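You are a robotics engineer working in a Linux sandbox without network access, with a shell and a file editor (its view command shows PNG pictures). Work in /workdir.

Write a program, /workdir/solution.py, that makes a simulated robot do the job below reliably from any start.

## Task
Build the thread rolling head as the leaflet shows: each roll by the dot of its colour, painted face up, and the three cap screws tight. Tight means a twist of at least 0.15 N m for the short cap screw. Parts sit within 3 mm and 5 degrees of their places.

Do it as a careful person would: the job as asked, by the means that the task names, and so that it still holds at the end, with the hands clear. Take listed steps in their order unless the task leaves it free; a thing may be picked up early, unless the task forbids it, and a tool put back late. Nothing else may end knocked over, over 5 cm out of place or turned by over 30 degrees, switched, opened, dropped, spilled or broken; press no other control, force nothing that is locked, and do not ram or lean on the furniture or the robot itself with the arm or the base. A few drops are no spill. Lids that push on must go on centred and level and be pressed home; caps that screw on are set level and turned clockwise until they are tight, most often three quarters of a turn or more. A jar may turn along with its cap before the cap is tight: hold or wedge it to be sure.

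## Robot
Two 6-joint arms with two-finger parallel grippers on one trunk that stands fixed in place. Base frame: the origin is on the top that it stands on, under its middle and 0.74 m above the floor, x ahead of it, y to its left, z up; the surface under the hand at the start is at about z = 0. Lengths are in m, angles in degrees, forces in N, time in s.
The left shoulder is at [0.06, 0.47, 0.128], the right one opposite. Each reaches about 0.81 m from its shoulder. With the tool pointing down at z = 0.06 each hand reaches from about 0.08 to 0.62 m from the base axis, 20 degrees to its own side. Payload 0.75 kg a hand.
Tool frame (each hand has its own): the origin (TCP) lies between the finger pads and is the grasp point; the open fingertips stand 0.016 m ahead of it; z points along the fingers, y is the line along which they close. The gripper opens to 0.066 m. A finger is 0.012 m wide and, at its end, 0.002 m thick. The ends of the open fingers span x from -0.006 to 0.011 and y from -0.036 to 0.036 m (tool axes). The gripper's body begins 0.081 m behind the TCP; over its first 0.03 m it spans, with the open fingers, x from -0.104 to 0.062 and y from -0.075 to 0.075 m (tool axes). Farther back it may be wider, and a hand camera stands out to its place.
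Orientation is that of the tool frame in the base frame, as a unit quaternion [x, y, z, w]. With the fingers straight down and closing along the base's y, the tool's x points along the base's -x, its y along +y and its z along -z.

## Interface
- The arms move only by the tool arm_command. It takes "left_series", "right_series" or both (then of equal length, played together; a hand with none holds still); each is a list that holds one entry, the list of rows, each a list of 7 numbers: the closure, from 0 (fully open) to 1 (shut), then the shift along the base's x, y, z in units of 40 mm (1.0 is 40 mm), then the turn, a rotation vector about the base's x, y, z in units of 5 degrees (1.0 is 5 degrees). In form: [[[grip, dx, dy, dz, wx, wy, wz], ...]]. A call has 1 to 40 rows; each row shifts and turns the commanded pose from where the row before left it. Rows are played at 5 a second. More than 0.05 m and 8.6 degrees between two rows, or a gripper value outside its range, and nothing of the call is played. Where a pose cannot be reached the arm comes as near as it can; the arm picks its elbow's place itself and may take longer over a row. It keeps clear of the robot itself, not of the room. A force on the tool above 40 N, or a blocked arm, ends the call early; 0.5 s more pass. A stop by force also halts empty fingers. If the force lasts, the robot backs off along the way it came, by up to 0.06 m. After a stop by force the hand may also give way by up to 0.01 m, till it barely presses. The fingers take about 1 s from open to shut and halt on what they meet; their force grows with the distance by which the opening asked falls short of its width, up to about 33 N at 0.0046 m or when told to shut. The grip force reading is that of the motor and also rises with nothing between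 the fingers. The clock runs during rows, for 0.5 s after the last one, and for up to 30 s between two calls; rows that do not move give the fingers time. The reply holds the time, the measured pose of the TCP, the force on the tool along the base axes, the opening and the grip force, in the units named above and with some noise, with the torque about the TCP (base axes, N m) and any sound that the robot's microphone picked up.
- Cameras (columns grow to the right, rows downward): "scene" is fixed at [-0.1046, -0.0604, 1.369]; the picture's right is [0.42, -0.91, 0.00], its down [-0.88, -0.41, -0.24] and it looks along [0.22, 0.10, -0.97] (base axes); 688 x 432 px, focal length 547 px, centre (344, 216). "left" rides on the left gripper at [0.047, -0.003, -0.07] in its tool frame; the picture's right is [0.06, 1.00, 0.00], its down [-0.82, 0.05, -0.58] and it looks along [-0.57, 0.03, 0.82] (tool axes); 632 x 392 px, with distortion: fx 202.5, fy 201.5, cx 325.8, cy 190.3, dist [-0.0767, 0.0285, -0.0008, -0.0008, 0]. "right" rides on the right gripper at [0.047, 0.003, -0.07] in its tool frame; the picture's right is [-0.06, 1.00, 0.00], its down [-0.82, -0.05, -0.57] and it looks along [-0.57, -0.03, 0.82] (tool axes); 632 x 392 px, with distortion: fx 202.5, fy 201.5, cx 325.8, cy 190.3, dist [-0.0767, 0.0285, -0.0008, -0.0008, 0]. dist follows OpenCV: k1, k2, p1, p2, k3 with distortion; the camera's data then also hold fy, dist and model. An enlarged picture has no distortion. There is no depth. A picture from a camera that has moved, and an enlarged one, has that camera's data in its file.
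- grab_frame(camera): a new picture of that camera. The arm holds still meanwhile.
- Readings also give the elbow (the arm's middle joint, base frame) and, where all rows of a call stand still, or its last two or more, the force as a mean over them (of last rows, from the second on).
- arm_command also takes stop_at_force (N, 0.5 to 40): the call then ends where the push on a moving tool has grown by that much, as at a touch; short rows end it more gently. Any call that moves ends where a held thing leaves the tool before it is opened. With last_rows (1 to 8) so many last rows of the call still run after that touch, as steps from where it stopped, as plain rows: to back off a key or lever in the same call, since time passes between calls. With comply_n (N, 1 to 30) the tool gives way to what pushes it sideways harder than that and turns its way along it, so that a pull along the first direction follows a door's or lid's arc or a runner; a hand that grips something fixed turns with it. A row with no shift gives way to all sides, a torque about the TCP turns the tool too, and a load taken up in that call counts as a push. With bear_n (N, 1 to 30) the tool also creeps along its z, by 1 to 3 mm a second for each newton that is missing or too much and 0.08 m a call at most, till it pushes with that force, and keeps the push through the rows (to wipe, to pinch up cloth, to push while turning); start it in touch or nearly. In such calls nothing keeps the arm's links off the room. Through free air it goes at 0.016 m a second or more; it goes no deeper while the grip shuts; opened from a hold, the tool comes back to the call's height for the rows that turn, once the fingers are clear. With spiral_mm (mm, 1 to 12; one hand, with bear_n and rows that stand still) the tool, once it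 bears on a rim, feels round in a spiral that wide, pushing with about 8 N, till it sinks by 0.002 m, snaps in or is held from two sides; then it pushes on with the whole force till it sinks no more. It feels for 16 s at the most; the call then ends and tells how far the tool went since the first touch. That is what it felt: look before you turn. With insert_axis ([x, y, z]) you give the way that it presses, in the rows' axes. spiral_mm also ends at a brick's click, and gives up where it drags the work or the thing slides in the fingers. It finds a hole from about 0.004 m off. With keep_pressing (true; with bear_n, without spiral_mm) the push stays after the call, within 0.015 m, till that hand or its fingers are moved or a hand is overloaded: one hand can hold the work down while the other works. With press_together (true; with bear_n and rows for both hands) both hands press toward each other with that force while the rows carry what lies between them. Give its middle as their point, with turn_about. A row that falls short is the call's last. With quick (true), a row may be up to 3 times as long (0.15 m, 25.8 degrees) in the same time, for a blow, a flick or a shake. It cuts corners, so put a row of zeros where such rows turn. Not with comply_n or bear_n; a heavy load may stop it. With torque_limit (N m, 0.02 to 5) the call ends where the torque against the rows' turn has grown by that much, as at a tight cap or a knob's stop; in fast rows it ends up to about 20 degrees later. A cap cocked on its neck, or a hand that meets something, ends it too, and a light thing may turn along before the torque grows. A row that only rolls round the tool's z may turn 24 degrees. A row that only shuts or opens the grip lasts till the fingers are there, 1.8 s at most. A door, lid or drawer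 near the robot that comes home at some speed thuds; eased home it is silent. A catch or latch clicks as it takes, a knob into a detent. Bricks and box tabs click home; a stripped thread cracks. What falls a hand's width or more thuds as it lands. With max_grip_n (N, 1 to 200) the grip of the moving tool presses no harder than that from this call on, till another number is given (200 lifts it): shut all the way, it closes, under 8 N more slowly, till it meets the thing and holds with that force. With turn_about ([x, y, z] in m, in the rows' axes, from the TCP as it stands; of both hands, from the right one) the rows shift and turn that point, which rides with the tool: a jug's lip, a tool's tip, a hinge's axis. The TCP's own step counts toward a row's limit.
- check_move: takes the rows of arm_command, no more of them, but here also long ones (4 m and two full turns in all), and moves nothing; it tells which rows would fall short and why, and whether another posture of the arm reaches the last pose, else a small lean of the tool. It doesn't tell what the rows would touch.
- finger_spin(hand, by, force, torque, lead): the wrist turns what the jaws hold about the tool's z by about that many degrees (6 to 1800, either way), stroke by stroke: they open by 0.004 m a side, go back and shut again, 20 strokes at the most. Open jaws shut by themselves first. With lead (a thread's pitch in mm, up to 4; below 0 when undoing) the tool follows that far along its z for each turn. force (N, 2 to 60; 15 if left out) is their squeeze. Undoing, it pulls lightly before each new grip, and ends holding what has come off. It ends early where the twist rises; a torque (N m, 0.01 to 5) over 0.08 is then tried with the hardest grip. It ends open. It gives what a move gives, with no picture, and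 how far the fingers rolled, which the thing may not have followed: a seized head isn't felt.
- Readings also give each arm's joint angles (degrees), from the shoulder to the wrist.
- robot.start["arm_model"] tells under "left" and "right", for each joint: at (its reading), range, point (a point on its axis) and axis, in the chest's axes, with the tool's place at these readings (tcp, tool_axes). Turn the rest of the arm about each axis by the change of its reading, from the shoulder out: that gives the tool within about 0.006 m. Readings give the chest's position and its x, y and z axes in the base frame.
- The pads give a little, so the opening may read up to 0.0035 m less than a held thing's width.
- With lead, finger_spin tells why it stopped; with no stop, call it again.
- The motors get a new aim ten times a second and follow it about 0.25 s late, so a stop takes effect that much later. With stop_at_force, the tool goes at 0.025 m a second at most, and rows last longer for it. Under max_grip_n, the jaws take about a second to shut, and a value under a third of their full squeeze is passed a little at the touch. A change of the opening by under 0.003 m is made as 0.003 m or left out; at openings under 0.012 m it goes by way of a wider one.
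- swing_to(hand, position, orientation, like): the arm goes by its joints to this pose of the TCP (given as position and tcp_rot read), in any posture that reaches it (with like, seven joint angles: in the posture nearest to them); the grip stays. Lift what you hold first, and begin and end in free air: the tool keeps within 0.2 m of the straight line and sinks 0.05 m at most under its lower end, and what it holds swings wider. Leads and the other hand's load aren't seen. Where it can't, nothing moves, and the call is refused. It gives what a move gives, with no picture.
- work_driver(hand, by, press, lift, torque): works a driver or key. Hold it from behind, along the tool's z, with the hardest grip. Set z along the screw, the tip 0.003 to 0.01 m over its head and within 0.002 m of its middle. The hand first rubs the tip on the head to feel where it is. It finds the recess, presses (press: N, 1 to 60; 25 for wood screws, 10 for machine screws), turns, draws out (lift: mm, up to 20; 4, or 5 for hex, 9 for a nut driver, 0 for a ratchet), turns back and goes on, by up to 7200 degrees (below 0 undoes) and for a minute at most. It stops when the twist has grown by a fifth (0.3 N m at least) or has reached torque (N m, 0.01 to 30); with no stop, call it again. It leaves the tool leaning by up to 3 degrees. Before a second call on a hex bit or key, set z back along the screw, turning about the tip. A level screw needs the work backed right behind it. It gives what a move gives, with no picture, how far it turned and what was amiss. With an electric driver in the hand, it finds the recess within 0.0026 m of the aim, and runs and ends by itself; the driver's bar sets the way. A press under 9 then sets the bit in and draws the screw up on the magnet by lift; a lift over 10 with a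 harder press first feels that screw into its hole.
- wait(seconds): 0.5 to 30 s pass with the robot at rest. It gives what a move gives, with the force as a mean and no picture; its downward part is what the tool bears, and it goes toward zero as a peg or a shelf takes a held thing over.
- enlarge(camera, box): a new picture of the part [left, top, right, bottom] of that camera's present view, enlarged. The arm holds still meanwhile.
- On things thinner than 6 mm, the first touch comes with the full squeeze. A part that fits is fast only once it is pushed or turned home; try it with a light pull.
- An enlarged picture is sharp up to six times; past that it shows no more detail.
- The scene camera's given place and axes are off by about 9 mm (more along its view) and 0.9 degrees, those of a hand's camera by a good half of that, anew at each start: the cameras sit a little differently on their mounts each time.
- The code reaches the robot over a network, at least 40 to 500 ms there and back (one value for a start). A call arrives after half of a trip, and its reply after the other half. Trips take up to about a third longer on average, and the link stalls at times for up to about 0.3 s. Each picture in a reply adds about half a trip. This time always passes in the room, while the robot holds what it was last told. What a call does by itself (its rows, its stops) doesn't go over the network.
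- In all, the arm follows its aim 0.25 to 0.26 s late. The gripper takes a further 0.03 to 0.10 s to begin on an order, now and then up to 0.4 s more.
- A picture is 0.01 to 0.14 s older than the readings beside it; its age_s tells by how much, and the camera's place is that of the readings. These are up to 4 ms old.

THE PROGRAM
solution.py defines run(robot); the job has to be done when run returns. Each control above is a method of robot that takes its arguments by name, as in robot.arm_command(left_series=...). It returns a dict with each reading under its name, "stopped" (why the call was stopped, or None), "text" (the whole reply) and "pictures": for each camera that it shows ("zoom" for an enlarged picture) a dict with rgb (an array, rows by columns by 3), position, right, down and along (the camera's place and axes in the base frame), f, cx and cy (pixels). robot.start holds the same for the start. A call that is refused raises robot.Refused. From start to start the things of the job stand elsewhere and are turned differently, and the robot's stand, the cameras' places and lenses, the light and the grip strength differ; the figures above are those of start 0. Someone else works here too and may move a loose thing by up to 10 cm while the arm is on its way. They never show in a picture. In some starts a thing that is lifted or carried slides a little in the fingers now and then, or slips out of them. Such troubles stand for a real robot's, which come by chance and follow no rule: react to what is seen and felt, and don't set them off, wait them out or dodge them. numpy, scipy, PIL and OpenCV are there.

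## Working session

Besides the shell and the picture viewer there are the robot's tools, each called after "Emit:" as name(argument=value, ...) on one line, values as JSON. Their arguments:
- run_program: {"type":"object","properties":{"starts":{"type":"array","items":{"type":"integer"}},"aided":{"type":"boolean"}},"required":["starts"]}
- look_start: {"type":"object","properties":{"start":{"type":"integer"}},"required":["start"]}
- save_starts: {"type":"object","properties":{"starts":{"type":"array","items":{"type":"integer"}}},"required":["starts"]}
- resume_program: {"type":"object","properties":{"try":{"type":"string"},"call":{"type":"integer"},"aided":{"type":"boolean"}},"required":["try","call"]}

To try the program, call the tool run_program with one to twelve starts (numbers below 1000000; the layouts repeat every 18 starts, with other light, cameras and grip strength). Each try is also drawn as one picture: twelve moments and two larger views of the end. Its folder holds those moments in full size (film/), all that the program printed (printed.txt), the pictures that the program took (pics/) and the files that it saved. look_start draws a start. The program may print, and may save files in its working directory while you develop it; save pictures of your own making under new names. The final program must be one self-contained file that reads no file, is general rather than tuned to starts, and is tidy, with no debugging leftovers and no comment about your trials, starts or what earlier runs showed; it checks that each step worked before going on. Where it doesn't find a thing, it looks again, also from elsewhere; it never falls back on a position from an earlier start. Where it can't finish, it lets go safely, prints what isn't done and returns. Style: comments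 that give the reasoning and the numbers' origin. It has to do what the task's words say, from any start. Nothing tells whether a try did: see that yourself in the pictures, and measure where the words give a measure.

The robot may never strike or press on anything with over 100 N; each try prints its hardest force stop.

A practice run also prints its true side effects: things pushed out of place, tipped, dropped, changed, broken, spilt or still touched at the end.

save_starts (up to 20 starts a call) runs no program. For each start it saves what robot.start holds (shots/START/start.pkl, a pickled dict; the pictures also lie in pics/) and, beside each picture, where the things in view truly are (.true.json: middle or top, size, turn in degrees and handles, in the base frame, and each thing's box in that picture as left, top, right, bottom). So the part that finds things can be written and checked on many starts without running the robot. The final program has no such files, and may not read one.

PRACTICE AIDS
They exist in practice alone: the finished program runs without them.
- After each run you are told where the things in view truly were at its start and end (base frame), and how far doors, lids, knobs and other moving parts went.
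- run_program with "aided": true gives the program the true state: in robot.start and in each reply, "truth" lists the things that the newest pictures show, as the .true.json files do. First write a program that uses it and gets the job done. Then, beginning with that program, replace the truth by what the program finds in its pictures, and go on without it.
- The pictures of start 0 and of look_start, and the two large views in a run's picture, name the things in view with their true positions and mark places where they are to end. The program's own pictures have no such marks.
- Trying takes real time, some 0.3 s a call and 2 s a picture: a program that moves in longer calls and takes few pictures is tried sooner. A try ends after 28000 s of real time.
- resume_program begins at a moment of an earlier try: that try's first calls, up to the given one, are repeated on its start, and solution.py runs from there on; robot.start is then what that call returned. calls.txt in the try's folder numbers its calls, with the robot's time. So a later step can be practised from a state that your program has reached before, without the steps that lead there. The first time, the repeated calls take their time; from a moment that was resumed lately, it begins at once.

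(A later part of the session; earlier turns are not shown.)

Emit:
run_program(starts=[18,19,20,21,22,23,24,25,26,27,28,29], aided=true)

```text
start 18: the program ran to its end; ended at 551 s after 321 calls; force stops 0; side effects: rh ring1 is still touched; picture: runs/023_start18/film.png
truly, at the start (base frame, m): rolling head body middle [0.316, 0.064, 0.035], turned -87.0 degrees; roll spindle middle [0.425, 0.147, 0.036], turned -51.0 degrees; bronze thrust ring middle [0.194, 0.411, 0.004], turned -166.0 degrees; red thread roll middle [0.209, -0.097, 0.013], turned 80.0 degrees; roll spindle middle [0.452, 0.113, 0.036], turned -51.0 degrees; bronze thrust ring middle [0.491, 0.362, 0.004], turned -26.0 degrees; yellow thread roll middle [0.102, -0.143, 0.013], turned 123.0 degrees; roll spindle middle [0.48, 0.078, 0.036], turned -51.0 degrees; bronze thrust ring middle [0.33, 0.168, 0.004], turned 162.0 degrees; blue thread roll middle [0.329, -0.054, 0.013], turned 168.0 degrees; front plate middle [0.348, 0.453, 0.011], turned -18.0 degrees; short cap screw middle [0.412, -0.061, 0.019], turned -71.0 degrees; short cap screw middle [0.426, -0.103, 0.019], turned -71.0 degrees; short cap screw middle [0.333, -0.179, 0.005], turned -47.0 degrees; yellow hex key middle [0.454, -0.186, 0.065], turned 19.0 degrees; screw block middle [0.433, -0.124, 0.028], turned -71.0 degrees
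truly, at the end (base frame, m): rolling head body middle [0.316, 0.064, 0.035], turned -87.0 degrees; roll spindle middle [0.288, 0.062, 0.052], turned -87.0 degrees; bronze thrust ring middle [0.194, 0.411, 0.004], turned -166.0 degrees; red thread roll middle [0.209, -0.097, 0.013], turned 80.0 degrees; roll spindle middle [0.328, 0.089, 0.052], turned -27.0 degrees; bronze thrust ring middle [0.275, 0.499, 0.255], turned -35.0 degrees; yellow thread roll middle [0.102, -0.143, 0.013], turned 123.0 degrees; roll spindle middle [0.331, 0.04, 0.052], turned -69.0 degrees; bronze thrust ring middle [0.33, 0.168, 0.004], turned 162.0 degrees; blue thread roll middle [0.329, -0.054, 0.013], turned 168.0 degrees; front plate middle [0.348, 0.453, 0.011], turned -18.0 degrees; short cap screw middle [0.412, -0.061, 0.019], turned -71.0 degrees; short cap screw middle [0.426, -0.103, 0.019], turned -71.0 degrees; short cap screw middle [0.333, -0.179, 0.005], turned -47.0 degrees; yellow hex key middle [0.454, -0.186, 0.065], turned 19.0 degrees
Trouble: the ring cannot be put on as it is held
Trouble: the ring cannot be set down as it is held
Trouble: the ring cannot be set down as it is held
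Trouble: the ring cannot be set down as it is held
Trouble: the ring cannot be set down as it is held
Trouble: the ring cannot be set down as it is held
Trouble: the ring cannot be set down as it is held
Trouble: the ring cannot be set down as it is held
Trouble: the ring cannot be set down as it is held
Trouble: the ring cannot be set down as it is held
Not done: ring 1 is not on; ring 2 is not on; ring 3 is not on; red roll 1 is not on; blue roll 2 is not on; yellow roll 3 is not on; plate 1 is not on; screw 1 is not on; screw 2 is not on; screw 3 is not on; screw 1 is not tight; screw 2 is not tight; screw 3 is not tight

start 19: the program ran to its end; ended at 1523 s after 704 calls; force stops 0; side effects: none; picture: runs/023_start19/film.png
truly, at the start (base frame, m): rolling head body middle [0.201, 0.254, 0.035], turned -133.0 degrees; roll spindle middle [0.347, 0.21, 0.036], turned -94.0 degrees; bronze thrust ring middle [0.373, 0.063, 0.004], turned -23.0 degrees; red thread roll middle [0.136, -0.07, 0.013], turned -174.0 degrees; roll spindle middle [0.344, 0.166, 0.036], turned -94.0 degrees; bronze thrust ring middle [0.278, 0.058, 0.004], turned 90.0 degrees; yellow thread roll middle [0.387, -0.224, 0.013], turned 101.0 degrees; roll spindle middle [0.341, 0.122, 0.036], turned -94.0 degrees; bronze thrust ring middle [0.249, 0.141, 0.004], turned 20.0 degrees; blue thread roll middle [0.174, 0.02, 0.013], turned -128.0 degrees; front plate middle [0.275, 0.427, 0.011], turned 158.0 degrees; short cap screw middle [0.446, 0.04, 0.005], turned -40.0 degrees; short cap screw middle [0.364, -0.007, 0.005], turned 132.0 degrees; short cap screw middle [0.459, -0.144, 0.005], turned -12.0 degrees; yellow hex key middle [0.313, -0.203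, 0.065], turned 4.0 degrees; screw block middle [0.308, -0.137, 0.028], turned -86.0 degrees
truly, at the end (base frame, m): rolling head body middle [0.201, 0.254, 0.035], turned -133.0 degrees; roll spindle middle [0.181, 0.272, 0.052], turned -148.0 degrees; bronze thrust ring middle [0.228, 0.262, 0.038], turned -6.0 degrees; red thread roll middle [0.181, 0.272, 0.056], turned -160.0 degrees; roll spindle middle [0.228, 0.262, 0.052], turned -118.0 degrees; bronze thrust ring middle [0.195, 0.226, 0.038], turned 122.0 degrees; yellow thread roll middle [0.229, 0.262, 0.056], turned 76.0 degrees; roll spindle middle [0.195, 0.226, 0.052], turned -74.0 degrees; bronze thrust ring middle [0.181, 0.272, 0.038], turned -10.0 degrees; blue thread roll middle [0.196, 0.226, 0.056], turned -111.0 degrees; front plate middle [0.194, 0.25, 0.08], turned 107.0 degrees; short cap screw middle [0.234, 0.223, 0.071], turned -71.0 degrees; short cap screw middle [0.158, 0.24, 0.071], turned -93.0 degrees; short cap screw middle [0.211, 0.298, 0.071], turned -33.0 degrees; yellow hex key middle [0.313, -0.203, 0.065], turned 4.0 degrees; spindle block middle [0.344, 0.166, 0.011], turned -94.0 degrees
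Trouble: the left arm was stopped: stopped in row 7 (left hand): the held thing left the tool; the commanded pose is now the measured one
The head is built and its screws are tight.

start 20: the program ran to its end; ended at 1596 s after 701 calls; force stops 0; side effects: none; picture: runs/023_start20/film.png
truly, at the start (base frame, m): rolling head body middle [0.176, 0.084, 0.035], turned -132.0 degrees; roll spindle middle [0.317, 0.24, 0.036], turned -102.0 degrees; bronze thrust ring middle [0.255, 0.496, 0.004], turned -108.0 degrees; red thread roll middle [0.128, -0.227, 0.013], turned 156.0 degrees; roll spindle middle [0.308, 0.197, 0.036], turned -102.0 degrees; bronze thrust ring middle [0.385, 0.301, 0.004], turned -57.0 degrees; yellow thread roll middle [0.333, -0.298, 0.013], turned -156.0 degrees; roll spindle middle [0.299, 0.154, 0.036], turned -102.0 degrees; bronze thrust ring middle [0.141, 0.281, 0.004], turned 177.0 degrees; blue thread roll middle [0.135, -0.066, 0.013], turned -24.0 degrees; front plate middle [0.435, 0.403, 0.011], turned -31.0 degrees; short cap screw middle [0.174, -0.128, 0.005], turned 80.0 degrees; short cap screw middle [0.279, -0.097, 0.005], turned -92.0 degrees; short cap screw middle [0.319, -0.146, 0.005], turned -58.0 degrees; yellow hex key middle [0.373, -0.1, 0.065], turned 1.0 degrees; screw block middle [0.373, -0.034, 0.028], turned -89.0 degrees
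truly, at the end (base frame, m): rolling head body middle [0.201, 0.065, 0.035], turned -128.0 degrees; roll spindle middle [0.197, 0.037, 0.052], turned -69.0 degrees; red thread roll middle [0.179, 0.082, 0.056], turned 102.0 degrees; roll spindle middle [0.179, 0.082, 0.052], turned -158.0 degrees; bronze thrust ring middle [0.227, 0.075, 0.038], turned -81.0 degrees; yellow thread roll middle [0.227, 0.075, 0.056], turned -120.0 degrees; roll spindle middle [0.227, 0.075, 0.052], turned -113.0 degrees; bronze thrust ring middle [0.197, 0.037, 0.038], turned -162.0 degrees; blue thread roll middle [0.198, 0.037, 0.056], turned -78.0 degrees; front plate middle [0.203, 0.072, 0.08], turned -8.0 degrees; short cap screw middle [0.159, 0.048, 0.071], turned -76.0 degrees; short cap screw middle [0.207, 0.109, 0.071], turned -24.0 degrees; short cap screw middle [0.236, 0.037, 0.071], turned -73.0 degrees; spindle block middle [0.308, 0.197, 0.011], turned -102.0 degrees; yellow hex key middle [0.373, -0.1, 0.065], turned 1.0 degrees; screw block middle [0.373, -0.034, 0.028], turned -89.0 degrees
Trouble: the left arm was stopped: stopped in row 2 (left hand): the held thing left the tool; the commanded pose is now the measured one
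Trouble: the left arm was stopped: stopped in row 15 (left hand): the held thing left the tool; the commanded pose is now the measured one
Trouble: the left arm was stopped: stopped in row 2 (left hand): the held thing left the tool; the commanded pose is now the measured one
Trouble: the head is nowhere to be seen
Trouble: the head is nowhere to be seen
Trouble: the head is nowhere to be seen
Trouble: the head is nowhere to be seen
Trouble: the head is nowhere to be seen
Trouble: the head is nowhere to be seen
Trouble: there is no free way
Not done: screw 3 is not tight

start 21: the program ran to its end; ended at 1330 s after 701 calls; force stops 0; side effects: none; picture: runs/023_start21/film.png
truly, at the start (base frame, m): rolling head body middle [0.156, 0.161, 0.035], turned -110.0 degrees; roll spindle middle [0.417, 0.263, 0.036], turned -104.0 degrees; bronze thrust ring middle [0.19, 0.339, 0.004], turned -133.0 degrees; red thread roll middle [0.154, -0.174, 0.013], turned -14.0 degrees; roll spindle middle [0.406, 0.22, 0.036], turned -104.0 degrees; bronze thrust ring middle [0.184, 0.268, 0.004], turned 92.0 degrees; yellow thread roll middle [0.281, -0.141, 0.013], turned 140.0 degrees; roll spindle middle [0.396, 0.178, 0.036], turned -104.0 degrees; bronze thrust ring middle [0.288, 0.301, 0.004], turned -170.0 degrees; blue thread roll middle [0.157, 0.053, 0.013], turned -81.0 degrees; front plate middle [0.534, 0.382, 0.011], turned -150.0 degrees; short cap screw middle [0.359, 0.101, 0.005], turned -62.0 degrees; short cap screw middle [0.436, -0.03, 0.019], turned -91.0 degrees; short cap screw middle [0.41, -0.177, 0.005], turned 176.0 degrees; yellow hex key middle [0.435, -0.118, 0.065], turned -1.0 degrees; screw block middle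 [0.436, -0.052, 0.028], turned -91.0 degrees
truly, at the end (base frame, m): rolling head body middle [0.19, 0.166, 0.035], turned -110.0 degrees; roll spindle middle [0.164, 0.176, 0.052], turned 175.0 degrees; bronze thrust ring middle [0.195, 0.139, 0.038], turned -93.0 degrees; red thread roll middle [0.164, 0.175, 0.056], turned -5.0 degrees; roll spindle middle [0.195, 0.139, 0.052], turned -50.0 degrees; bronze thrust ring middle [0.211, 0.184, 0.038], turned 86.0 degrees; yellow thread roll middle [0.211, 0.184, 0.056], turned 75.0 degrees; roll spindle middle [0.211, 0.184, 0.052], turned -111.0 degrees; bronze thrust ring middle [0.163, 0.176, 0.038], turned 154.0 degrees; blue thread roll middle [0.195, 0.139, 0.056], turned -71.0 degrees; front plate middle [0.197, 0.164, 0.08], turned -110.0 degrees; short cap screw middle [0.232, 0.151, 0.071], turned -25.0 degrees; short cap screw middle [0.182, 0.211, 0.071], turned -129.0 degrees; short cap screw middle [0.155, 0.138, 0.071], turned -65.0 degrees; spindle block middle [0.406, 0.22, 0.011], turned -104.0 degrees; yellow hex key middle [0.434, -0.118, 0.065], turned -14.0 degrees
Trouble: the head is not where it was
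The head is built and its screws are tight.

start 22: the program ran to its end; ended at 1238 s after 645 calls; force stops 0; side effects: none; picture: runs/023_start22/film.png
truly, at the start (base frame, m): rolling head body middle [0.22, 0.111, 0.035], turned 35.0 degrees; roll spindle middle [0.476, 0.175, 0.036], turned -102.0 degrees; bronze thrust ring middle [0.31, 0.226, 0.004], turned 118.0 degrees; red thread roll middle [0.25, -0.118, 0.013], turned -105.0 degrees; roll spindle middle [0.466, 0.132, 0.036], turned -102.0 degrees; bronze thrust ring middle [0.1, 0.145, 0.004], turned -99.0 degrees; yellow thread roll middle [0.191, -0.268, 0.013], turned -162.0 degrees; roll spindle middle [0.457, 0.089, 0.036], turned -102.0 degrees; bronze thrust ring middle [0.23, 0.233, 0.004], turned -97.0 degrees; blue thread roll middle [0.173, -0.046, 0.013], turned 168.0 degrees; front plate middle [0.389, 0.364, 0.011], turned -159.0 degrees; short cap screw middle [0.227, -0.017, 0.005], turned 122.0 degrees; short cap screw middle [0.467, -0.073, 0.005], turned 46.0 degrees; short cap screw middle [0.479, -0.135, 0.005], turned -14.0 degrees; yellow hex key middle [0.365, -0.212, 0.065], turned -3.0 degrees; spindle block middle [0.466, 0.132, 0.011], turned -102.0 degrees
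truly, at the end (base frame, m): rolling head body middle [0.219, 0.112, 0.035], turned 34.0 degrees; roll spindle middle [0.191, 0.11, 0.052], turned -175.0 degrees; bronze thrust ring middle [0.232, 0.137, 0.038], turned 108.0 degrees; red thread roll middle [0.235, 0.088, 0.056], turned -132.0 degrees; roll spindle middle [0.235, 0.088, 0.052], turned 170.0 degrees; yellow thread roll middle [0.191, 0.11, 0.056], turned -24.0 degrees; roll spindle middle [0.231, 0.137, 0.052], turned -100.0 degrees; bronze thrust ring middle [0.191, 0.11, 0.038], turned -91.0 degrees; blue thread roll middle [0.231, 0.137, 0.056], turned 100.0 degrees; front plate middle [0.216, 0.105, 0.08], turned 154.0 degrees; short cap screw middle [0.194, 0.149, 0.071], turned -93.0 degrees; short cap screw middle [0.264, 0.115, 0.071], turned -121.0 degrees; short cap screw middle [0.2, 0.071, 0.071], turned -77.0 degrees; yellow hex key middle [0.365, -0.212, 0.065], turned -3.0 degrees; screw block middle [0.368, -0.146, 0.028], turned -93.0 degrees
Trouble: the left arm was stopped: stopped in row 7 (left hand): the held thing left the tool; the commanded pose is now the measured one
Trouble: the screw is not where it was
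The head is built and its screws are tight.

start 23: the program ran to its end; ended at 1723 s after 841 calls; force stops 0; side effects: none; picture: runs/023_start23/film.png
truly, at the start (base frame, m): rolling head body middle [0.161, 0.07, 0.035], turned 108.0 degrees; roll spindle middle [0.316, 0.196, 0.036], turned -94.0 degrees; bronze thrust ring middle [0.191, 0.366, 0.004], turned 0.0 degrees; red thread roll middle [0.203, -0.224, 0.013], turned -138.0 degrees; roll spindle middle [0.313, 0.152, 0.036], turned -94.0 degrees; bronze thrust ring middle [0.128, 0.179, 0.004], turned 148.0 degrees; yellow thread roll middle [0.16, -0.345, 0.013], turned 2.0 degrees; roll spindle middle [0.309, 0.108, 0.036], turned -94.0 degrees; bronze thrust ring middle [0.38, -0.057, 0.004], turned -176.0 degrees; blue thread roll middle [0.282, 0.006, 0.013], turned -125.0 degrees; front plate middle [0.356, 0.382, 0.011], turned -117.0 degrees; short cap screw middle [0.263, -0.059, 0.005], turned 49.0 degrees; short cap screw middle [0.362, -0.009, 0.005], turned -36.0 degrees; short cap screw middle [0.378, -0.151, 0.005], turned 114.0 degrees; yellow hex key middle [0.32, -0.246, 0.065], turned 0.0 degrees; spindle block middle [0.313, 0.152, 0.011], turned -94.0 degrees
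truly, at the end (base frame, m): rolling head body middle [0.187, 0.114, 0.035], turned 108.0 degrees; roll spindle middle [0.214, 0.123, 0.052], turned -117.0 degrees; bronze thrust ring middle [0.166, 0.132, 0.038], turned 107.0 degrees; red thread roll middle [0.213, 0.123, 0.056], turned -61.0 degrees; roll spindle middle [0.181, 0.087, 0.052], turned -72.0 degrees; bronze thrust ring middle [0.214, 0.123, 0.038], turned 152.0 degrees; yellow thread roll middle [0.181, 0.087, 0.056], turned -117.0 degrees; roll spindle middle [0.166, 0.133, 0.052], turned -163.0 degrees; bronze thrust ring middle [0.181, 0.087, 0.038], turned -84.0 degrees; blue thread roll middle [0.167, 0.133, 0.056], turned -48.0 degrees; front plate middle [0.193, 0.109, 0.08], turned -132.0 degrees; short cap screw middle [0.22, 0.084, 0.071], turned -89.0 degrees; short cap screw middle [0.197, 0.158, 0.071], turned -24.0 degrees; short cap screw middle [0.144, 0.1, 0.071], turned -58.0 degrees; yellow hex key middle [0.32, -0.246, 0.065], turned 0.0 degrees; screw block middle [0.32, -0.18, 0.028], turned -90.0 degrees
Trouble: the left arm was stopped: stopped in row 19 (left hand): the held thing left the tool; the commanded pose is now the measured one
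Trouble: the left arm was stopped: stopped in row 19 (left hand): the held thing left the tool; the commanded pose is now the measured one
The head is built and its screws are tight.

start 24: the program ran to its end; ended at 1310 s after 603 calls; force stops 0; side effects: none; picture: runs/023_start24/film.png
truly, at the start (base frame, m): rolling head body middle [0.292, 0.064, 0.035], turned -99.0 degrees; roll spindle middle [0.313, 0.288, 0.036], turned -73.0 degrees; bronze thrust ring middle [0.458, 0.205, 0.004], turned 76.0 degrees; red thread roll middle [0.177, 0.017, 0.013], turned -100.0 degrees; roll spindle middle [0.326, 0.246, 0.036], turned -73.0 degrees; bronze thrust ring middle [0.155, 0.181, 0.004], turned -17.0 degrees; yellow thread roll middle [0.286, -0.134, 0.013], turned 1.0 degrees; roll spindle middle [0.338, 0.204, 0.036], turned -73.0 degrees; bronze thrust ring middle [0.215, 0.334, 0.004], turned -51.0 degrees; blue thread roll middle [0.265, -0.061, 0.013], turned -19.0 degrees; front plate middle [0.467, 0.382, 0.011], turned -70.0 degrees; short cap screw middle [0.427, -0.014, 0.005], turned -1.0 degrees; short cap screw middle [0.37, -0.108, 0.019], turned -90.0 degrees; short cap screw middle [0.535, -0.08, 0.005], turned -107.0 degrees; yellow hex key middle [0.37, -0.196, 0.065], turned 0.0 degrees; screw block middle [0.37, -0.13, 0.028], turned -90.0 degrees
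truly, at the end (base frame, m): rolling head body middle [0.293, 0.064, 0.035], turned -101.0 degrees; roll spindle middle [0.311, 0.085, 0.052], turned -86.0 degrees; bronze thrust ring middle [0.266, 0.069, 0.038], turned 36.0 degrees; red thread roll middle [0.265, 0.069, 0.056], turned -95.0 degrees; roll spindle middle [0.265, 0.069, 0.052], turned -130.0 degrees; yellow thread roll middle [0.311, 0.085, 0.056], turned -55.0 degrees; roll spindle middle [0.302, 0.037, 0.052], turned -41.0 degrees; bronze thrust ring middle [0.302, 0.038, 0.038], turned 0.0 degrees; blue thread roll middle [0.302, 0.037, 0.056], turned 32.0 degrees; front plate middle [0.3, 0.062, 0.08], turned -101.0 degrees; short cap screw middle [0.337, 0.056, 0.071], turned -96.0 degrees; short cap screw middle [0.264, 0.03, 0.071], turned -4.0 degrees; short cap screw middle [0.279, 0.107, 0.071], turned -93.0 degrees; yellow hex key middle [0.37, -0.196, 0.065], turned 0.0 degrees; spindle block middle [0.325, 0.246, 0.011], turned -73.0 degrees
The head is built and its screws are tight.

start 25: the program ran to its end; ended at 1173 s after 853 calls; force stops 0; side effects: none; picture: runs/023_start25/film.png
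truly, at the start (base frame, m): rolling head body middle [0.139, 0.272, 0.035], turned 140.0 degrees; roll spindle middle [0.384, 0.114, 0.036], turned -83.0 degrees; bronze thrust ring middle [0.201, 0.134, 0.004], turned 175.0 degrees; red thread roll middle [0.115, -0.202, 0.013], turned -95.0 degrees; roll spindle middle [0.389, 0.07, 0.036], turned -83.0 degrees; bronze thrust ring middle [0.244, 0.064, 0.004], turned -152.0 degrees; yellow thread roll middle [0.144, -0.262, 0.013], turned 93.0 degrees; roll spindle middle [0.395, 0.026, 0.036], turned -83.0 degrees; bronze thrust ring middle [0.243, -0.012, 0.004], turned -11.0 degrees; blue thread roll middle [0.247, -0.127, 0.013], turned -80.0 degrees; front plate middle [0.333, 0.275, 0.011], turned -44.0 degrees; short cap screw middle [0.197, -0.121, 0.005], turned -39.0 degrees; short cap screw middle [0.383, -0.189, 0.005], turned 1.0 degrees; short cap screw middle [0.247, -0.248, 0.005], turned 29.0 degrees; yellow hex key middle [0.32, -0.246, 0.065], turned 0.0 degrees; spindle block middle [0.389, 0.07, 0.011], turned -83.0 degrees
truly, at the end (base frame, m): rolling head body middle [0.139, 0.272, 0.035], turned 140.0 degrees; roll spindle middle [0.149, 0.245, 0.052], turned -25.0 degrees; bronze thrust ring middle [0.201, 0.134, 0.004], turned 175.0 degrees; red thread roll middle [0.115, -0.202, 0.013], turned -95.0 degrees; roll spindle middle [0.157, 0.293, 0.052], turned -69.0 degrees; bronze thrust ring middle [0.244, 0.064, 0.004], turned -152.0 degrees; yellow thread roll middle [0.144, -0.262, 0.013], turned 93.0 degrees; roll spindle middle [0.338, 0.038, 0.007], turned 116.0 degrees; bronze thrust ring middle [0.243, -0.012, 0.004], turned -11.0 degrees; blue thread roll middle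 [0.247, -0.127, 0.013], turned -80.0 degrees; front plate middle [0.333, 0.275, 0.011], turned -44.0 degrees; short cap screw middle [0.197, -0.121, 0.005], turned -39.0 degrees; short cap screw middle [0.383, -0.189, 0.005], turned 1.0 degrees; short cap screw middle [0.247, -0.248, 0.005], turned 29.0 degrees; yellow hex key middle [0.32, -0.246, 0.065], turned 0.0 degrees; screw block middle [0.32, -0.18, 0.028], turned -90.0 degrees
Trouble: the left arm was stopped: stopped in row 5 (left hand): the held thing left the tool; the commanded pose is now the measured one
Trouble: no spindle is to be seen
Trouble: no spindle is to be seen
Trouble: no spindle is to be seen
Trouble: no spindle is to be seen
Trouble: no spindle is to be seen
Trouble: no spindle is to be seen
Trouble: no spindle is to be seen
Trouble: no spindle is to be seen
Not done: spindle 2 is not on; ring 1 is not on; ring 2 is not on; ring 3 is not on; red roll 1 is not on; blue roll 2 is not on; yellow roll 3 is not on; plate 1 is not on; screw 1 is not on; screw 2 is not on; screw 3 is not on; screw 1 is not tight; screw 2 is not tight; screw 3 is not tight

start 26: the program ran to its end; ended at 1430 s after 731 calls; force stops 0; side effects: none; picture: runs/023_start26/film.png
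truly, at the start (base frame, m): rolling head body middle [0.375, 0.054, 0.035], turned 117.0 degrees; roll spindle middle [0.282, 0.311, 0.036], turned -74.0 degrees; bronze thrust ring middle [0.17, 0.026, 0.004], turned -39.0 degrees; red thread roll middle [0.142, -0.052, 0.013], turned 137.0 degrees; roll spindle middle [0.294, 0.268, 0.036], turned -74.0 degrees; bronze thrust ring middle [0.367, 0.278, 0.004], turned 151.0 degrees; yellow thread roll middle [0.278, -0.246, 0.013], turned 97.0 degrees; roll spindle middle [0.306, 0.226, 0.036], turned -74.0 degrees; bronze thrust ring middle [0.429, 0.236, 0.004], turned 63.0 degrees; blue thread roll middle [0.239, 0.0, 0.013], turned -63.0 degrees; front plate middle [0.446, 0.388, 0.011], turned -162.0 degrees; short cap screw middle [0.244, -0.078, 0.005], turned -128.0 degrees; short cap screw middle [0.462, -0.103, 0.005], turned 150.0 degrees; short cap screw middle [0.293, -0.155, 0.005], turned 155.0 degrees; yellow hex key middle [0.37, -0.196, 0.065], turned 0.0 degrees; screw block middle [0.37, -0.13, 0.028], turned -90.0 degrees
truly, at the end (base frame, m): rolling head body middle [0.366, 0.084, 0.035], turned 117.0 degrees; roll spindle middle [0.343, 0.1, 0.052], turned -154.0 degrees; bronze thrust ring middle [0.365, 0.057, 0.038], turned 3.0 degrees; red thread roll middle [0.392, 0.097, 0.056], turned -106.0 degrees; roll spindle middle [0.392, 0.097, 0.052], turned -108.0 degrees; bronze thrust ring middle [0.343, 0.099, 0.038], turned 88.0 degrees; yellow thread roll middle [0.365, 0.056, 0.056], turned 139.0 degrees; roll spindle middle [0.365, 0.056, 0.052], turned -63.0 degrees; bronze thrust ring middle [0.392, 0.097, 0.038], turned 59.0 degrees; blue thread roll middle [0.343,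 0.099, 0.056], turned 23.0 degrees; front plate middle [0.374, 0.08, 0.08], turned -123.0 degrees; short cap screw middle [0.369, 0.129, 0.071], turned 7.0 degrees; short cap screw middle [0.326, 0.064, 0.071], turned -70.0 degrees; short cap screw middle [0.404, 0.06, 0.071], turned -143.0 degrees; spindle block middle [0.294, 0.268, 0.011], turned -74.0 degrees; yellow hex key middle [0.37, -0.196, 0.065], turned 0.0 degrees
Trouble: the left arm was stopped: stopped in row 2 (left hand): the held thing left the tool; the commanded pose is now the measured one
Trouble: the left arm was stopped: stopped in row 3 (left hand): the held thing left the tool; the commanded pose is now the measured one
The head is built and its screws are tight.

start 27: the program ran to its end; ended at 1275 s after 639 calls; force stops 0; side effects: none; picture: runs/023_start27/film.png
truly, at the start (base frame, m): rolling head body middle [0.261, -0.01, 0.035], turned -81.0 degrees; roll spindle middle [0.403, 0.169, 0.036], turned -108.0 degrees; bronze thrust ring middle [0.269, 0.146, 0.004], turned -113.0 degrees; red thread roll middle [0.309, -0.315, 0.013], turned 10.0 degrees; roll spindle middle [0.39, 0.127, 0.036], turned -108.0 degrees; bronze thrust ring middle [0.401, 0.362, 0.004], turned -9.0 degrees; yellow thread roll middle [0.101, -0.27, 0.013], turned -14.0 degrees; roll spindle middle [0.376, 0.085, 0.036], turned -108.0 degrees; bronze thrust ring middle [0.237, 0.402, 0.004], turned 147.0 degrees; blue thread roll middle [0.154, 0.018, 0.013], turned -98.0 degrees; front plate middle [0.053, 0.312, 0.011], turned -86.0 degrees; short cap screw middle [0.202, -0.109, 0.005], turned -166.0 degrees; short cap screw middle [0.36, -0.121, 0.005], turned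 149.0 degrees; short cap screw middle [0.314, -0.228, 0.005], turned -73.0 degrees; yellow hex key middle [0.423, -0.161, 0.065], turned 1.0 degrees; spindle block middle [0.39, 0.127, 0.011], turned -108.0 degrees
truly, at the end (base frame, m): rolling head body middle [0.261, -0.01, 0.035], turned -81.0 degrees; roll spindle middle [0.279, -0.032, 0.052], turned -112.0 degrees; red thread roll middle [0.233, -0.015, 0.056], turned 64.0 degrees; roll spindle middle [0.233, -0.015, 0.052], turned -110.0 degrees; bronze thrust ring middle [0.271, 0.016, 0.038], turned -47.0 degrees; roll spindle middle [0.271, 0.016, 0.052], turned -66.0 degrees; bronze thrust ring middle [0.279, -0.032, 0.038], turned -129.0 degrees; blue thread roll middle [0.279, -0.032, 0.056], turned 151.0 degrees; front plate middle [0.256, -0.004, 0.08], turned 40.0 degrees; short cap screw middle [0.202, -0.109, 0.005], turned -166.0 degrees; short cap screw middle [0.36, -0.121, 0.005], turned 149.0 degrees; short cap screw middle [0.314, -0.228, 0.005], turned -73.0 degrees; yellow hex key middle [0.423, -0.161, 0.065], turned 1.0 degrees; job card middle [0.61, -0.42, 0.0], turned -85.0 degrees
Trouble: the fingers missed the yellow roll
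Trouble: the left arm was stopped: stopped in row 6 (left hand): the held thing left the tool; the commanded pose is now the measured one
Trouble: the screw is not where it was
Trouble: the screw is not where it was
Trouble: the screw is not where it was
Trouble: the screw is not where it was
Trouble: the screw is not where it was
Trouble: the screw is not where it was
Trouble: the screw is not where it was
Trouble: the screw is not where it was
Trouble: the screw is not where it was
Not done: screw 1 is not on; screw 2 is not on; screw 3 is not on; screw 1 is not tight; screw 2 is not tight; screw 3 is not tight

start 28: the program ran to its end; ended at 1262 s after 636 calls; force stops 0; side effects: none; picture: runs/023_start28/film.png
truly, at the start (base frame, m): rolling head body middle [0.256, 0.09, 0.035], turned -70.0 degrees; roll spindle middle [0.463, 0.148, 0.036], turned -81.0 degrees; bronze thrust ring middle [0.16, 0.231, 0.004], turned 30.0 degrees; red thread roll middle [0.138, 0.0, 0.013], turned -10.0 degrees; roll spindle middle [0.47, 0.105, 0.036], turned -81.0 degrees; bronze thrust ring middle [0.277, 0.217, 0.004], turned -98.0 degrees; yellow thread roll middle [0.212, -0.259, 0.013], turned 74.0 degrees; roll spindle middle [0.477, 0.061, 0.036], turned -81.0 degrees; bronze thrust ring middle [0.209, 0.451, 0.004], turned 10.0 degrees; blue thread roll middle [0.251, -0.105, 0.013], turned 119.0 degrees; front plate middle [0.414, 0.38, 0.011], turned -24.0 degrees; short cap screw middle [0.36, 0.076, 0.005], turned 82.0 degrees; short cap screw middle [0.306, -0.204, 0.005], turned 58.0 degrees; short cap screw middle [0.229, -0.171, 0.005], turned 15.0 degrees; yellow hex key middle [0.37, -0.196, 0.065], turned 0.0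 degrees; spindle block middle [0.47, 0.105, 0.011], turned -81.0 degrees
truly, at the end (base frame, m): rolling head body middle [0.257, 0.093, 0.035], turned -74.0 degrees; roll spindle middle [0.23, 0.085, 0.052], turned -134.0 degrees; red thread roll middle [0.231, 0.085, 0.056], turned -55.0 degrees; roll spindle middle [0.278, 0.073, 0.052], turned -149.0 degrees; bronze thrust ring middle [0.264, 0.12, 0.038], turned -98.0 degrees; yellow thread roll middle [0.264, 0.12, 0.056], turned 164.0 degrees; roll spindle middle [0.264, 0.12, 0.052], turned -134.0 degrees; bronze thrust ring middle [0.278, 0.073, 0.038], turned -20.0 degrees; blue thread roll middle [0.278, 0.073, 0.056], turned -164.0 degrees; front plate middle [0.265, 0.094, 0.08], turned -74.0 degrees; short cap screw middle [0.225, 0.124, 0.071], turned -50.0 degrees; short cap screw middle [0.3, 0.105, 0.071], turned -106.0 degrees; short cap screw middle [0.246, 0.049, 0.071], turned -80.0 degrees; yellow hex key middle [0.37, -0.196, 0.065], turned 0.0 degrees
Trouble: the left arm was stopped: stopped in row 2 (left hand): the held thing left the tool; the commanded pose is now the measured one
The head is built and its screws are tight.

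start 29: the program ran to its end; ended at 1540 s after 817 calls; force stops 0; side effects: none; picture: runs/023_start29/film.png
truly, at the start (base frame, m): rolling head body middle [0.152, 0.111, 0.035], turned -46.0 degrees; roll spindle middle [0.318, 0.212, 0.036], turned -104.0 degrees; bronze thrust ring middle [0.428, 0.149, 0.004], turned 122.0 degrees; red thread roll middle [0.201, -0.193, 0.013], turned 98.0 degrees; roll spindle middle [0.308, 0.169, 0.036], turned -104.0 degrees; bronze thrust ring middle [0.425, 0.212, 0.004], turned -22.0 degrees; yellow thread roll middle [0.259, -0.1, 0.013], turned -81.0 degrees; roll spindle middle [0.297, 0.126, 0.036], turned -104.0 degrees; bronze thrust ring middle [0.409, 0.077, 0.004], turned 125.0 degrees; blue thread roll middle [0.174, -0.06, 0.013], turned 3.0 degrees; front plate middle [0.259, 0.38, 0.011], turned -130.0 degrees; short cap screw middle [0.312, -0.021, 0.005], turned -29.0 degrees; short cap screw middle [0.448, -0.06, 0.005], turned -29.0 degrees; short cap screw middle [0.204, -0.117, 0.005], turned 37.0 degrees; yellow hex key middle [0.37, -0.196, 0.065], turned 0.0 degrees; screw block middle [0.37, -0.13, 0.028], turned -90.0 degrees
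truly, at the end (base frame, m): rolling head body middle [0.2, 0.124, 0.035], turned -27.0 degrees; roll spindle middle [0.228, 0.126, 0.052], turned -118.0 degrees; bronze thrust ring middle [0.188, 0.099, 0.038], turned 93.0 degrees; red thread roll middle [0.188, 0.099, 0.056], turned 116.0 degrees; roll spindle middle [0.188, 0.099, 0.052], turned -72.0 degrees; bronze thrust ring middle [0.228, 0.126, 0.038], turned -68.0 degrees; yellow thread roll middle [0.185, 0.147, 0.056], turned -63.0 degrees; roll spindle middle [0.185, 0.148, 0.052], turned -28.0 degrees; bronze thrust ring middle [0.185, 0.148, 0.038], turned 37.0 degrees; blue thread roll middle [0.228, 0.126, 0.056], turned -133.0 degrees; front plate middle [0.205, 0.117, 0.08], turned -146.0 degrees; short cap screw middle [0.225, 0.086, 0.071], turned -2.0 degrees; short cap screw middle [0.221, 0.164, 0.071], turned -43.0 degrees; short cap screw middle [0.155, 0.122, 0.071], turned 80.0 degrees; yellow hex key middle [0.37, -0.196, 0.065], turned 0.0 degrees; spindle block middle [0.308, 0.169, 0.011], turned -104.0 degrees
Trouble: the fingers missed the ring
Trouble: the fingers missed the screw
Trouble: the left arm was stopped: stopped in row 2 (left hand): the held thing left the tool; the commanded pose is now the measured one
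The head is built and its screws are tight.
```

```bash
cd /workdir; python3 ev.py runs/023_start* | cut -c1-170; grep -c CAUGHT runs/023*/say.txt | tr '\n' ' '
```

```text
runs/023_start18

runs/023_start19
  127 235.6s ring STOP stopped in row 7 (left hand): the held thing left the tool; the comman rows 9
  396 screw new place of short cap screw [0.303 0.047 0.005] tilt 81
runs/023_start20
  60 draw rolling head body [0.176 0.084 0.035] -> [0.188 0.074 0.035] yaw -132.0->-133.0 tilt 0 (last seen 59)
  61 draw rolling head body [0.188 0.074 0.035] -> [0.199 0.069 0.035] yaw -133.0->-132.0 tilt 0 (last seen 60)
  351 screw new place of short cap screw [ 0.241 -0.135  0.005] tilt 81
  607 1411.7s tighten STOP stopped in row 2 (left hand): the held thing left the tool; the comman rows 2
  637 1474.0s tighten STOP stopped in row 15 (left hand): the held thing left the tool; the comma rows 32
  679 1549.3s tighten STOP stopped in row 2 (left hand): the held thing left the tool; the comman rows 2
  679 tighten rolling head body [0.199 0.069 0.035] -> [0.201 0.065 0.035] yaw -132.0->-128.0 tilt 0 (last seen 678)
runs/023_start21
  61 draw rolling head body [0.156 0.161 0.035] -> [0.175 0.164 0.035] yaw -110.0->-109.0 tilt 0 (last seen 60)
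  62 draw rolling head body [0.175 0.164 0.035] -> [0.182 0.165 0.035] yaw -109.0->-109.0 tilt 0 (last seen 61)
  64 draw rolling head body [0.182 0.165 0.035] -> [0.19  0.167 0.035] yaw -109.0->-109.0 tilt 0 (last seen 63)
  374 screw new place of short cap screw [0.368 0.102 0.005] tilt 81
runs/023_start22
  261 443.8s plate STOP stopped in row 7 (left hand): the held thing left the tool; the comman rows 9
  395 screw new place of short cap screw [0.307 0.045 0.005] tilt 81
runs/023_start23
  60 draw rolling head body [0.161 0.07  0.035] -> [0.172 0.089 0.035] yaw 108.0->104.0 tilt 0 (last seen 59)
  61 draw rolling head body [0.172 0.089 0.035] -> [0.177 0.095 0.035] yaw 104.0->104.0 tilt 0 (last seen 60)
  76 draw rolling head body [0.177 0.095 0.035] -> [0.193 0.101 0.035] yaw 104.0->102.0 tilt 0 (last seen 75)
  377 screw new place of short cap screw [0.299 0.046 0.005] tilt 81
  584 1228.7s tighten STOP stopped in row 19 (left hand): the held thing left the tool; the comma rows 32
  584 tighten rolling head body [0.193 0.101 0.035] -> [0.189 0.108 0.035] yaw 102.0->103.0 tilt 0 (last seen 583)
  747 1567.2s tighten STOP stopped in row 19 (left hand): the held thing left the tool; the comma rows 32
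  747 tighten rolling head body [0.189 0.108 0.035] -> [0.187 0.114 0.035] yaw 103.0->108.0 tilt 0 (last seen 746)
runs/023_start24
  344 screw new place of short cap screw [ 0.257 -0.083  0.005] tilt 81
runs/023_start25
  161 249.3s spindle STOP stopped in row 5 (left hand): the held thing left the tool; the comman rows 21
  161 spindle new place of roll spindle [0.338 0.038 0.007] tilt 90
runs/023_start26
  60 draw rolling head body [0.375 0.054 0.035] -> [0.371 0.074 0.035] yaw 117.0->117.0 tilt 0 (last seen 59)
  61 draw rolling head body [0.371 0.074 0.035] -> [0.373 0.079 0.035] yaw 117.0->117.0 tilt 0 (last seen 60)
  333 screw new place of short cap screw [ 0.298 -0.079  0.005] tilt 81
  370 screw new place of short cap screw [0.278 0.044 0.005] tilt 81
  554 1098.0s tighten STOP stopped in row 2 (left hand): the held thing left the tool; the comman rows 2
  554 tighten rolling head body [0.373 0.079 0.035] -> [0.366 0.084 0.035] yaw 117.0->117.0 tilt 0 (last seen 553)
  597 1161.4s tighten STOP stopped in row 3 (left hand): the held thing left the tool; the comman rows 32
runs/023_start27
  234 yellow roll yellow thread roll [ 0.101 -0.27   0.013] -> [ 0.142 -0.217  0.013] yaw -14.0->-13.0 tilt 0 (last seen 233)
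  304 616.7s plate STOP stopped in row 6 (left hand): the held thing left the tool; the comman rows 19
  304 plate front plate [0.053 0.313 0.039] -> [0.056 0.298 0.011] yaw -86.0->-76.0 tilt 0 (last seen 303)
runs/023_start28
  344 screw new place of short cap screw [0.35  0.004 0.005] tilt 81
  497 983.7s tighten STOP stopped in row 2 (left hand): the held thing left the tool; the comman rows 2
runs/023_start29
  60 draw rolling head body [0.152 0.111 0.035] -> [0.176 0.115 0.035] yaw -46.0->-43.0 tilt 0 (last seen 59)
  61 draw rolling head body [0.176 0.115 0.035] -> [0.188 0.118 0.035] yaw -43.0->-41.0 tilt 0 (last seen 60)
  184 ring new place of bronze thrust ring [0.48  0.064 0.004] tilt 0
  392 screw new place of short cap screw [0.309 0.044 0.005] tilt 81
  685 tighten rolling head body [0.188 0.118 0.035] -> [0.189 0.122 0.035] yaw -41.0->-39.0 tilt 0 (last seen 684)
  688 tighten rolling head body [0.189 0.122 0.035] -> [0.198 0.127 0.035] yaw -39.0->-29.0 tilt 0 (last seen 687)
  742 1423.6s tighten STOP stopped in row 2 (left hand): the held thing left the tool; the comman rows 2
runs/023_start18/say.txt:0 runs/023_start19/say.txt:0 runs/023_start20/say.txt:0 runs/023_start21/say.txt:0 runs/023_start22/say.txt:0 runs/023_start23/say.txt:0 runs/023_start24/say.txt:0 runs/023_start25/say.txt:0 runs/023_start26/say.txt:0 runs/023_start27/say.txt:0 runs/023_start28/say.txt:0 runs/023_start29/say.txt:3 
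```

```bash
cd /workdir && grep -B12 -m1 TROUBLE runs/023_start18/say.txt | cut -c1-170; echo; grep -h -E "draw out|pulled" runs/023*/say.txt | cut -c1-120
```

```text
[118 226s]   lower to -3.0 [ 1.3 -1.3  1.2] [-0.8  0.8  7.9] 13.0
[122 233s]   head 0.84 0.51 [0.1 0.  0.1] [-0.   0.  -0.1]
[122 233s]   seated spindle 1 0.86 0.76 [-0.1  0.  -0.3] [0.1 0.  0. ]
[122 233s] fetch ring left 6.31 [489.3 354.9   4.3] lean 0.01
[124 239s]   look ring [ 89 100  89 100] [0.3 0.2 0.2] 0.34
[126 244s]     trim -0.56 [ 0.5  0.4 -6. ]
[128 249s]     down [ 1.   0.7 -3.3] [-14.8  27.6  92.6   2.5  60.8 -16.5]
[129 250s]   shut 24.6 21.2 [-1.  -4.1  3.4]
[130 253s] deliver ring 1 4.87 lean 0.05
[132 258s]   slid? 0.68 0.68 [-0.1  0.   0.1]
[132 258s]   load 0.68 1.0 grip [ 0.9  0.  -0.1] foot [ 0.7  0.  -0.1] [ 0.  -2.2  0. ]
[133 258s]   head 0.9 0.57 [ 0.2 -0.1 -0. ] [-0.1 -0.   0.1]
[133 258s] TROUBLE the ring cannot be put on as it is held

[53 95s] draw out [33.8 -9.1  0. ] 9.0 0.0 0.74
[60 118s]   pulled [19.8  2.5 -2. ] [-9.9 10.8  7. ]
[61 122s]   pulled [ 8.1  6.5 -2.3] [-12.3   7.7   8.9]
[62 125s]   pulled [ 7.9  6.5 -2.2] [-10.7  -2.8  12.7]
[63 129s]   pulled [ 6.1  4.7 -2.1] [-10.   -5.2  16.1]
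[54 84s] draw out [33.8  9.1  0. ] inf 0.0 0.73
[61 102s]   pulled [12.1  4.1 -1.3] [-10.8   4.8   3.6]
[62 105s]   pulled [ 5.1  3.  -1.3] [-11.8   3.5   8.9]
[63 108s]   pulled [ 5.2  3.  -1.1] [-13.2  -1.9  16.6]
[64 111s]   pulled [-2.3  1.4 -1.1] [-9.4 -4.2 16.2]
[53 94s] draw out [30.4 30.4  0. ] inf 1.78 1.17
[60 120s]   pulled [15.1 11.  -2.6] [ -3.3 -11.7  -0.4]
[61 123s]   pulled [ 9.6  5.2 -2.8] [ -6.2 -10.8   1.7]
[62 127s]   pulled [ 9.4  5.1 -2.5] [-10.2  -7.4  13.6]
[63 131s]   pulled [ 9.6  5.1 -2. ] [-11.3 -12.1  17.4]
[67 138s] draw out [13.3  5.1 -0. ] 9.0 1.78 0.73
[74 152s]   pulled [12.7  4.8 -0.3] [-3.8 -6.5 -4.1]
[75 155s]   pulled [12.   5.  -0.6] [-9.6  1.4  3. ]
[76 159s]   pulled [-4.6 -0.5 -0.4] [-7.6  1.6  2.6]
[77 161s]   pulled [-5.  -0.3 -0.4] [-2.4 -7.4 -1.6]
[53 84s] draw out [11.1 41.5  0. ] 4.52 1.2 0.96
[60 106s]   pulled [12.8 17.1 -3.6] [  4.5 -14.4  -0.3]
[61 110s]   pulled [11.5 12.7 -3. ] [ -4.  -10.3   9.1]
[62 114s]   pulled [11.4 12.9 -2.8] [ -4.7 -12.9  13.7]
[63 118s]   pulled [11.3 13.  -2.8] [-14.3  -2.5  11.3]
[53 82s] draw out [41.5 11.1  0. ] inf 0.44 1.17
[60 103s]   pulled [15.6  5.3 -0.9] [-9.3  3.2  4. ]
[61 106s]   pulled [ 3.3  2.5 -1. ] [-9.2  3.   7.6]
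[62 109s]   pulled [ 3.3  2.6 -1.1] [-7.3 -6.3  3.5]
[63 112s]   pulled [ 3.3  2.3 -1. ] [-8.7 -4.7 10.5]
```

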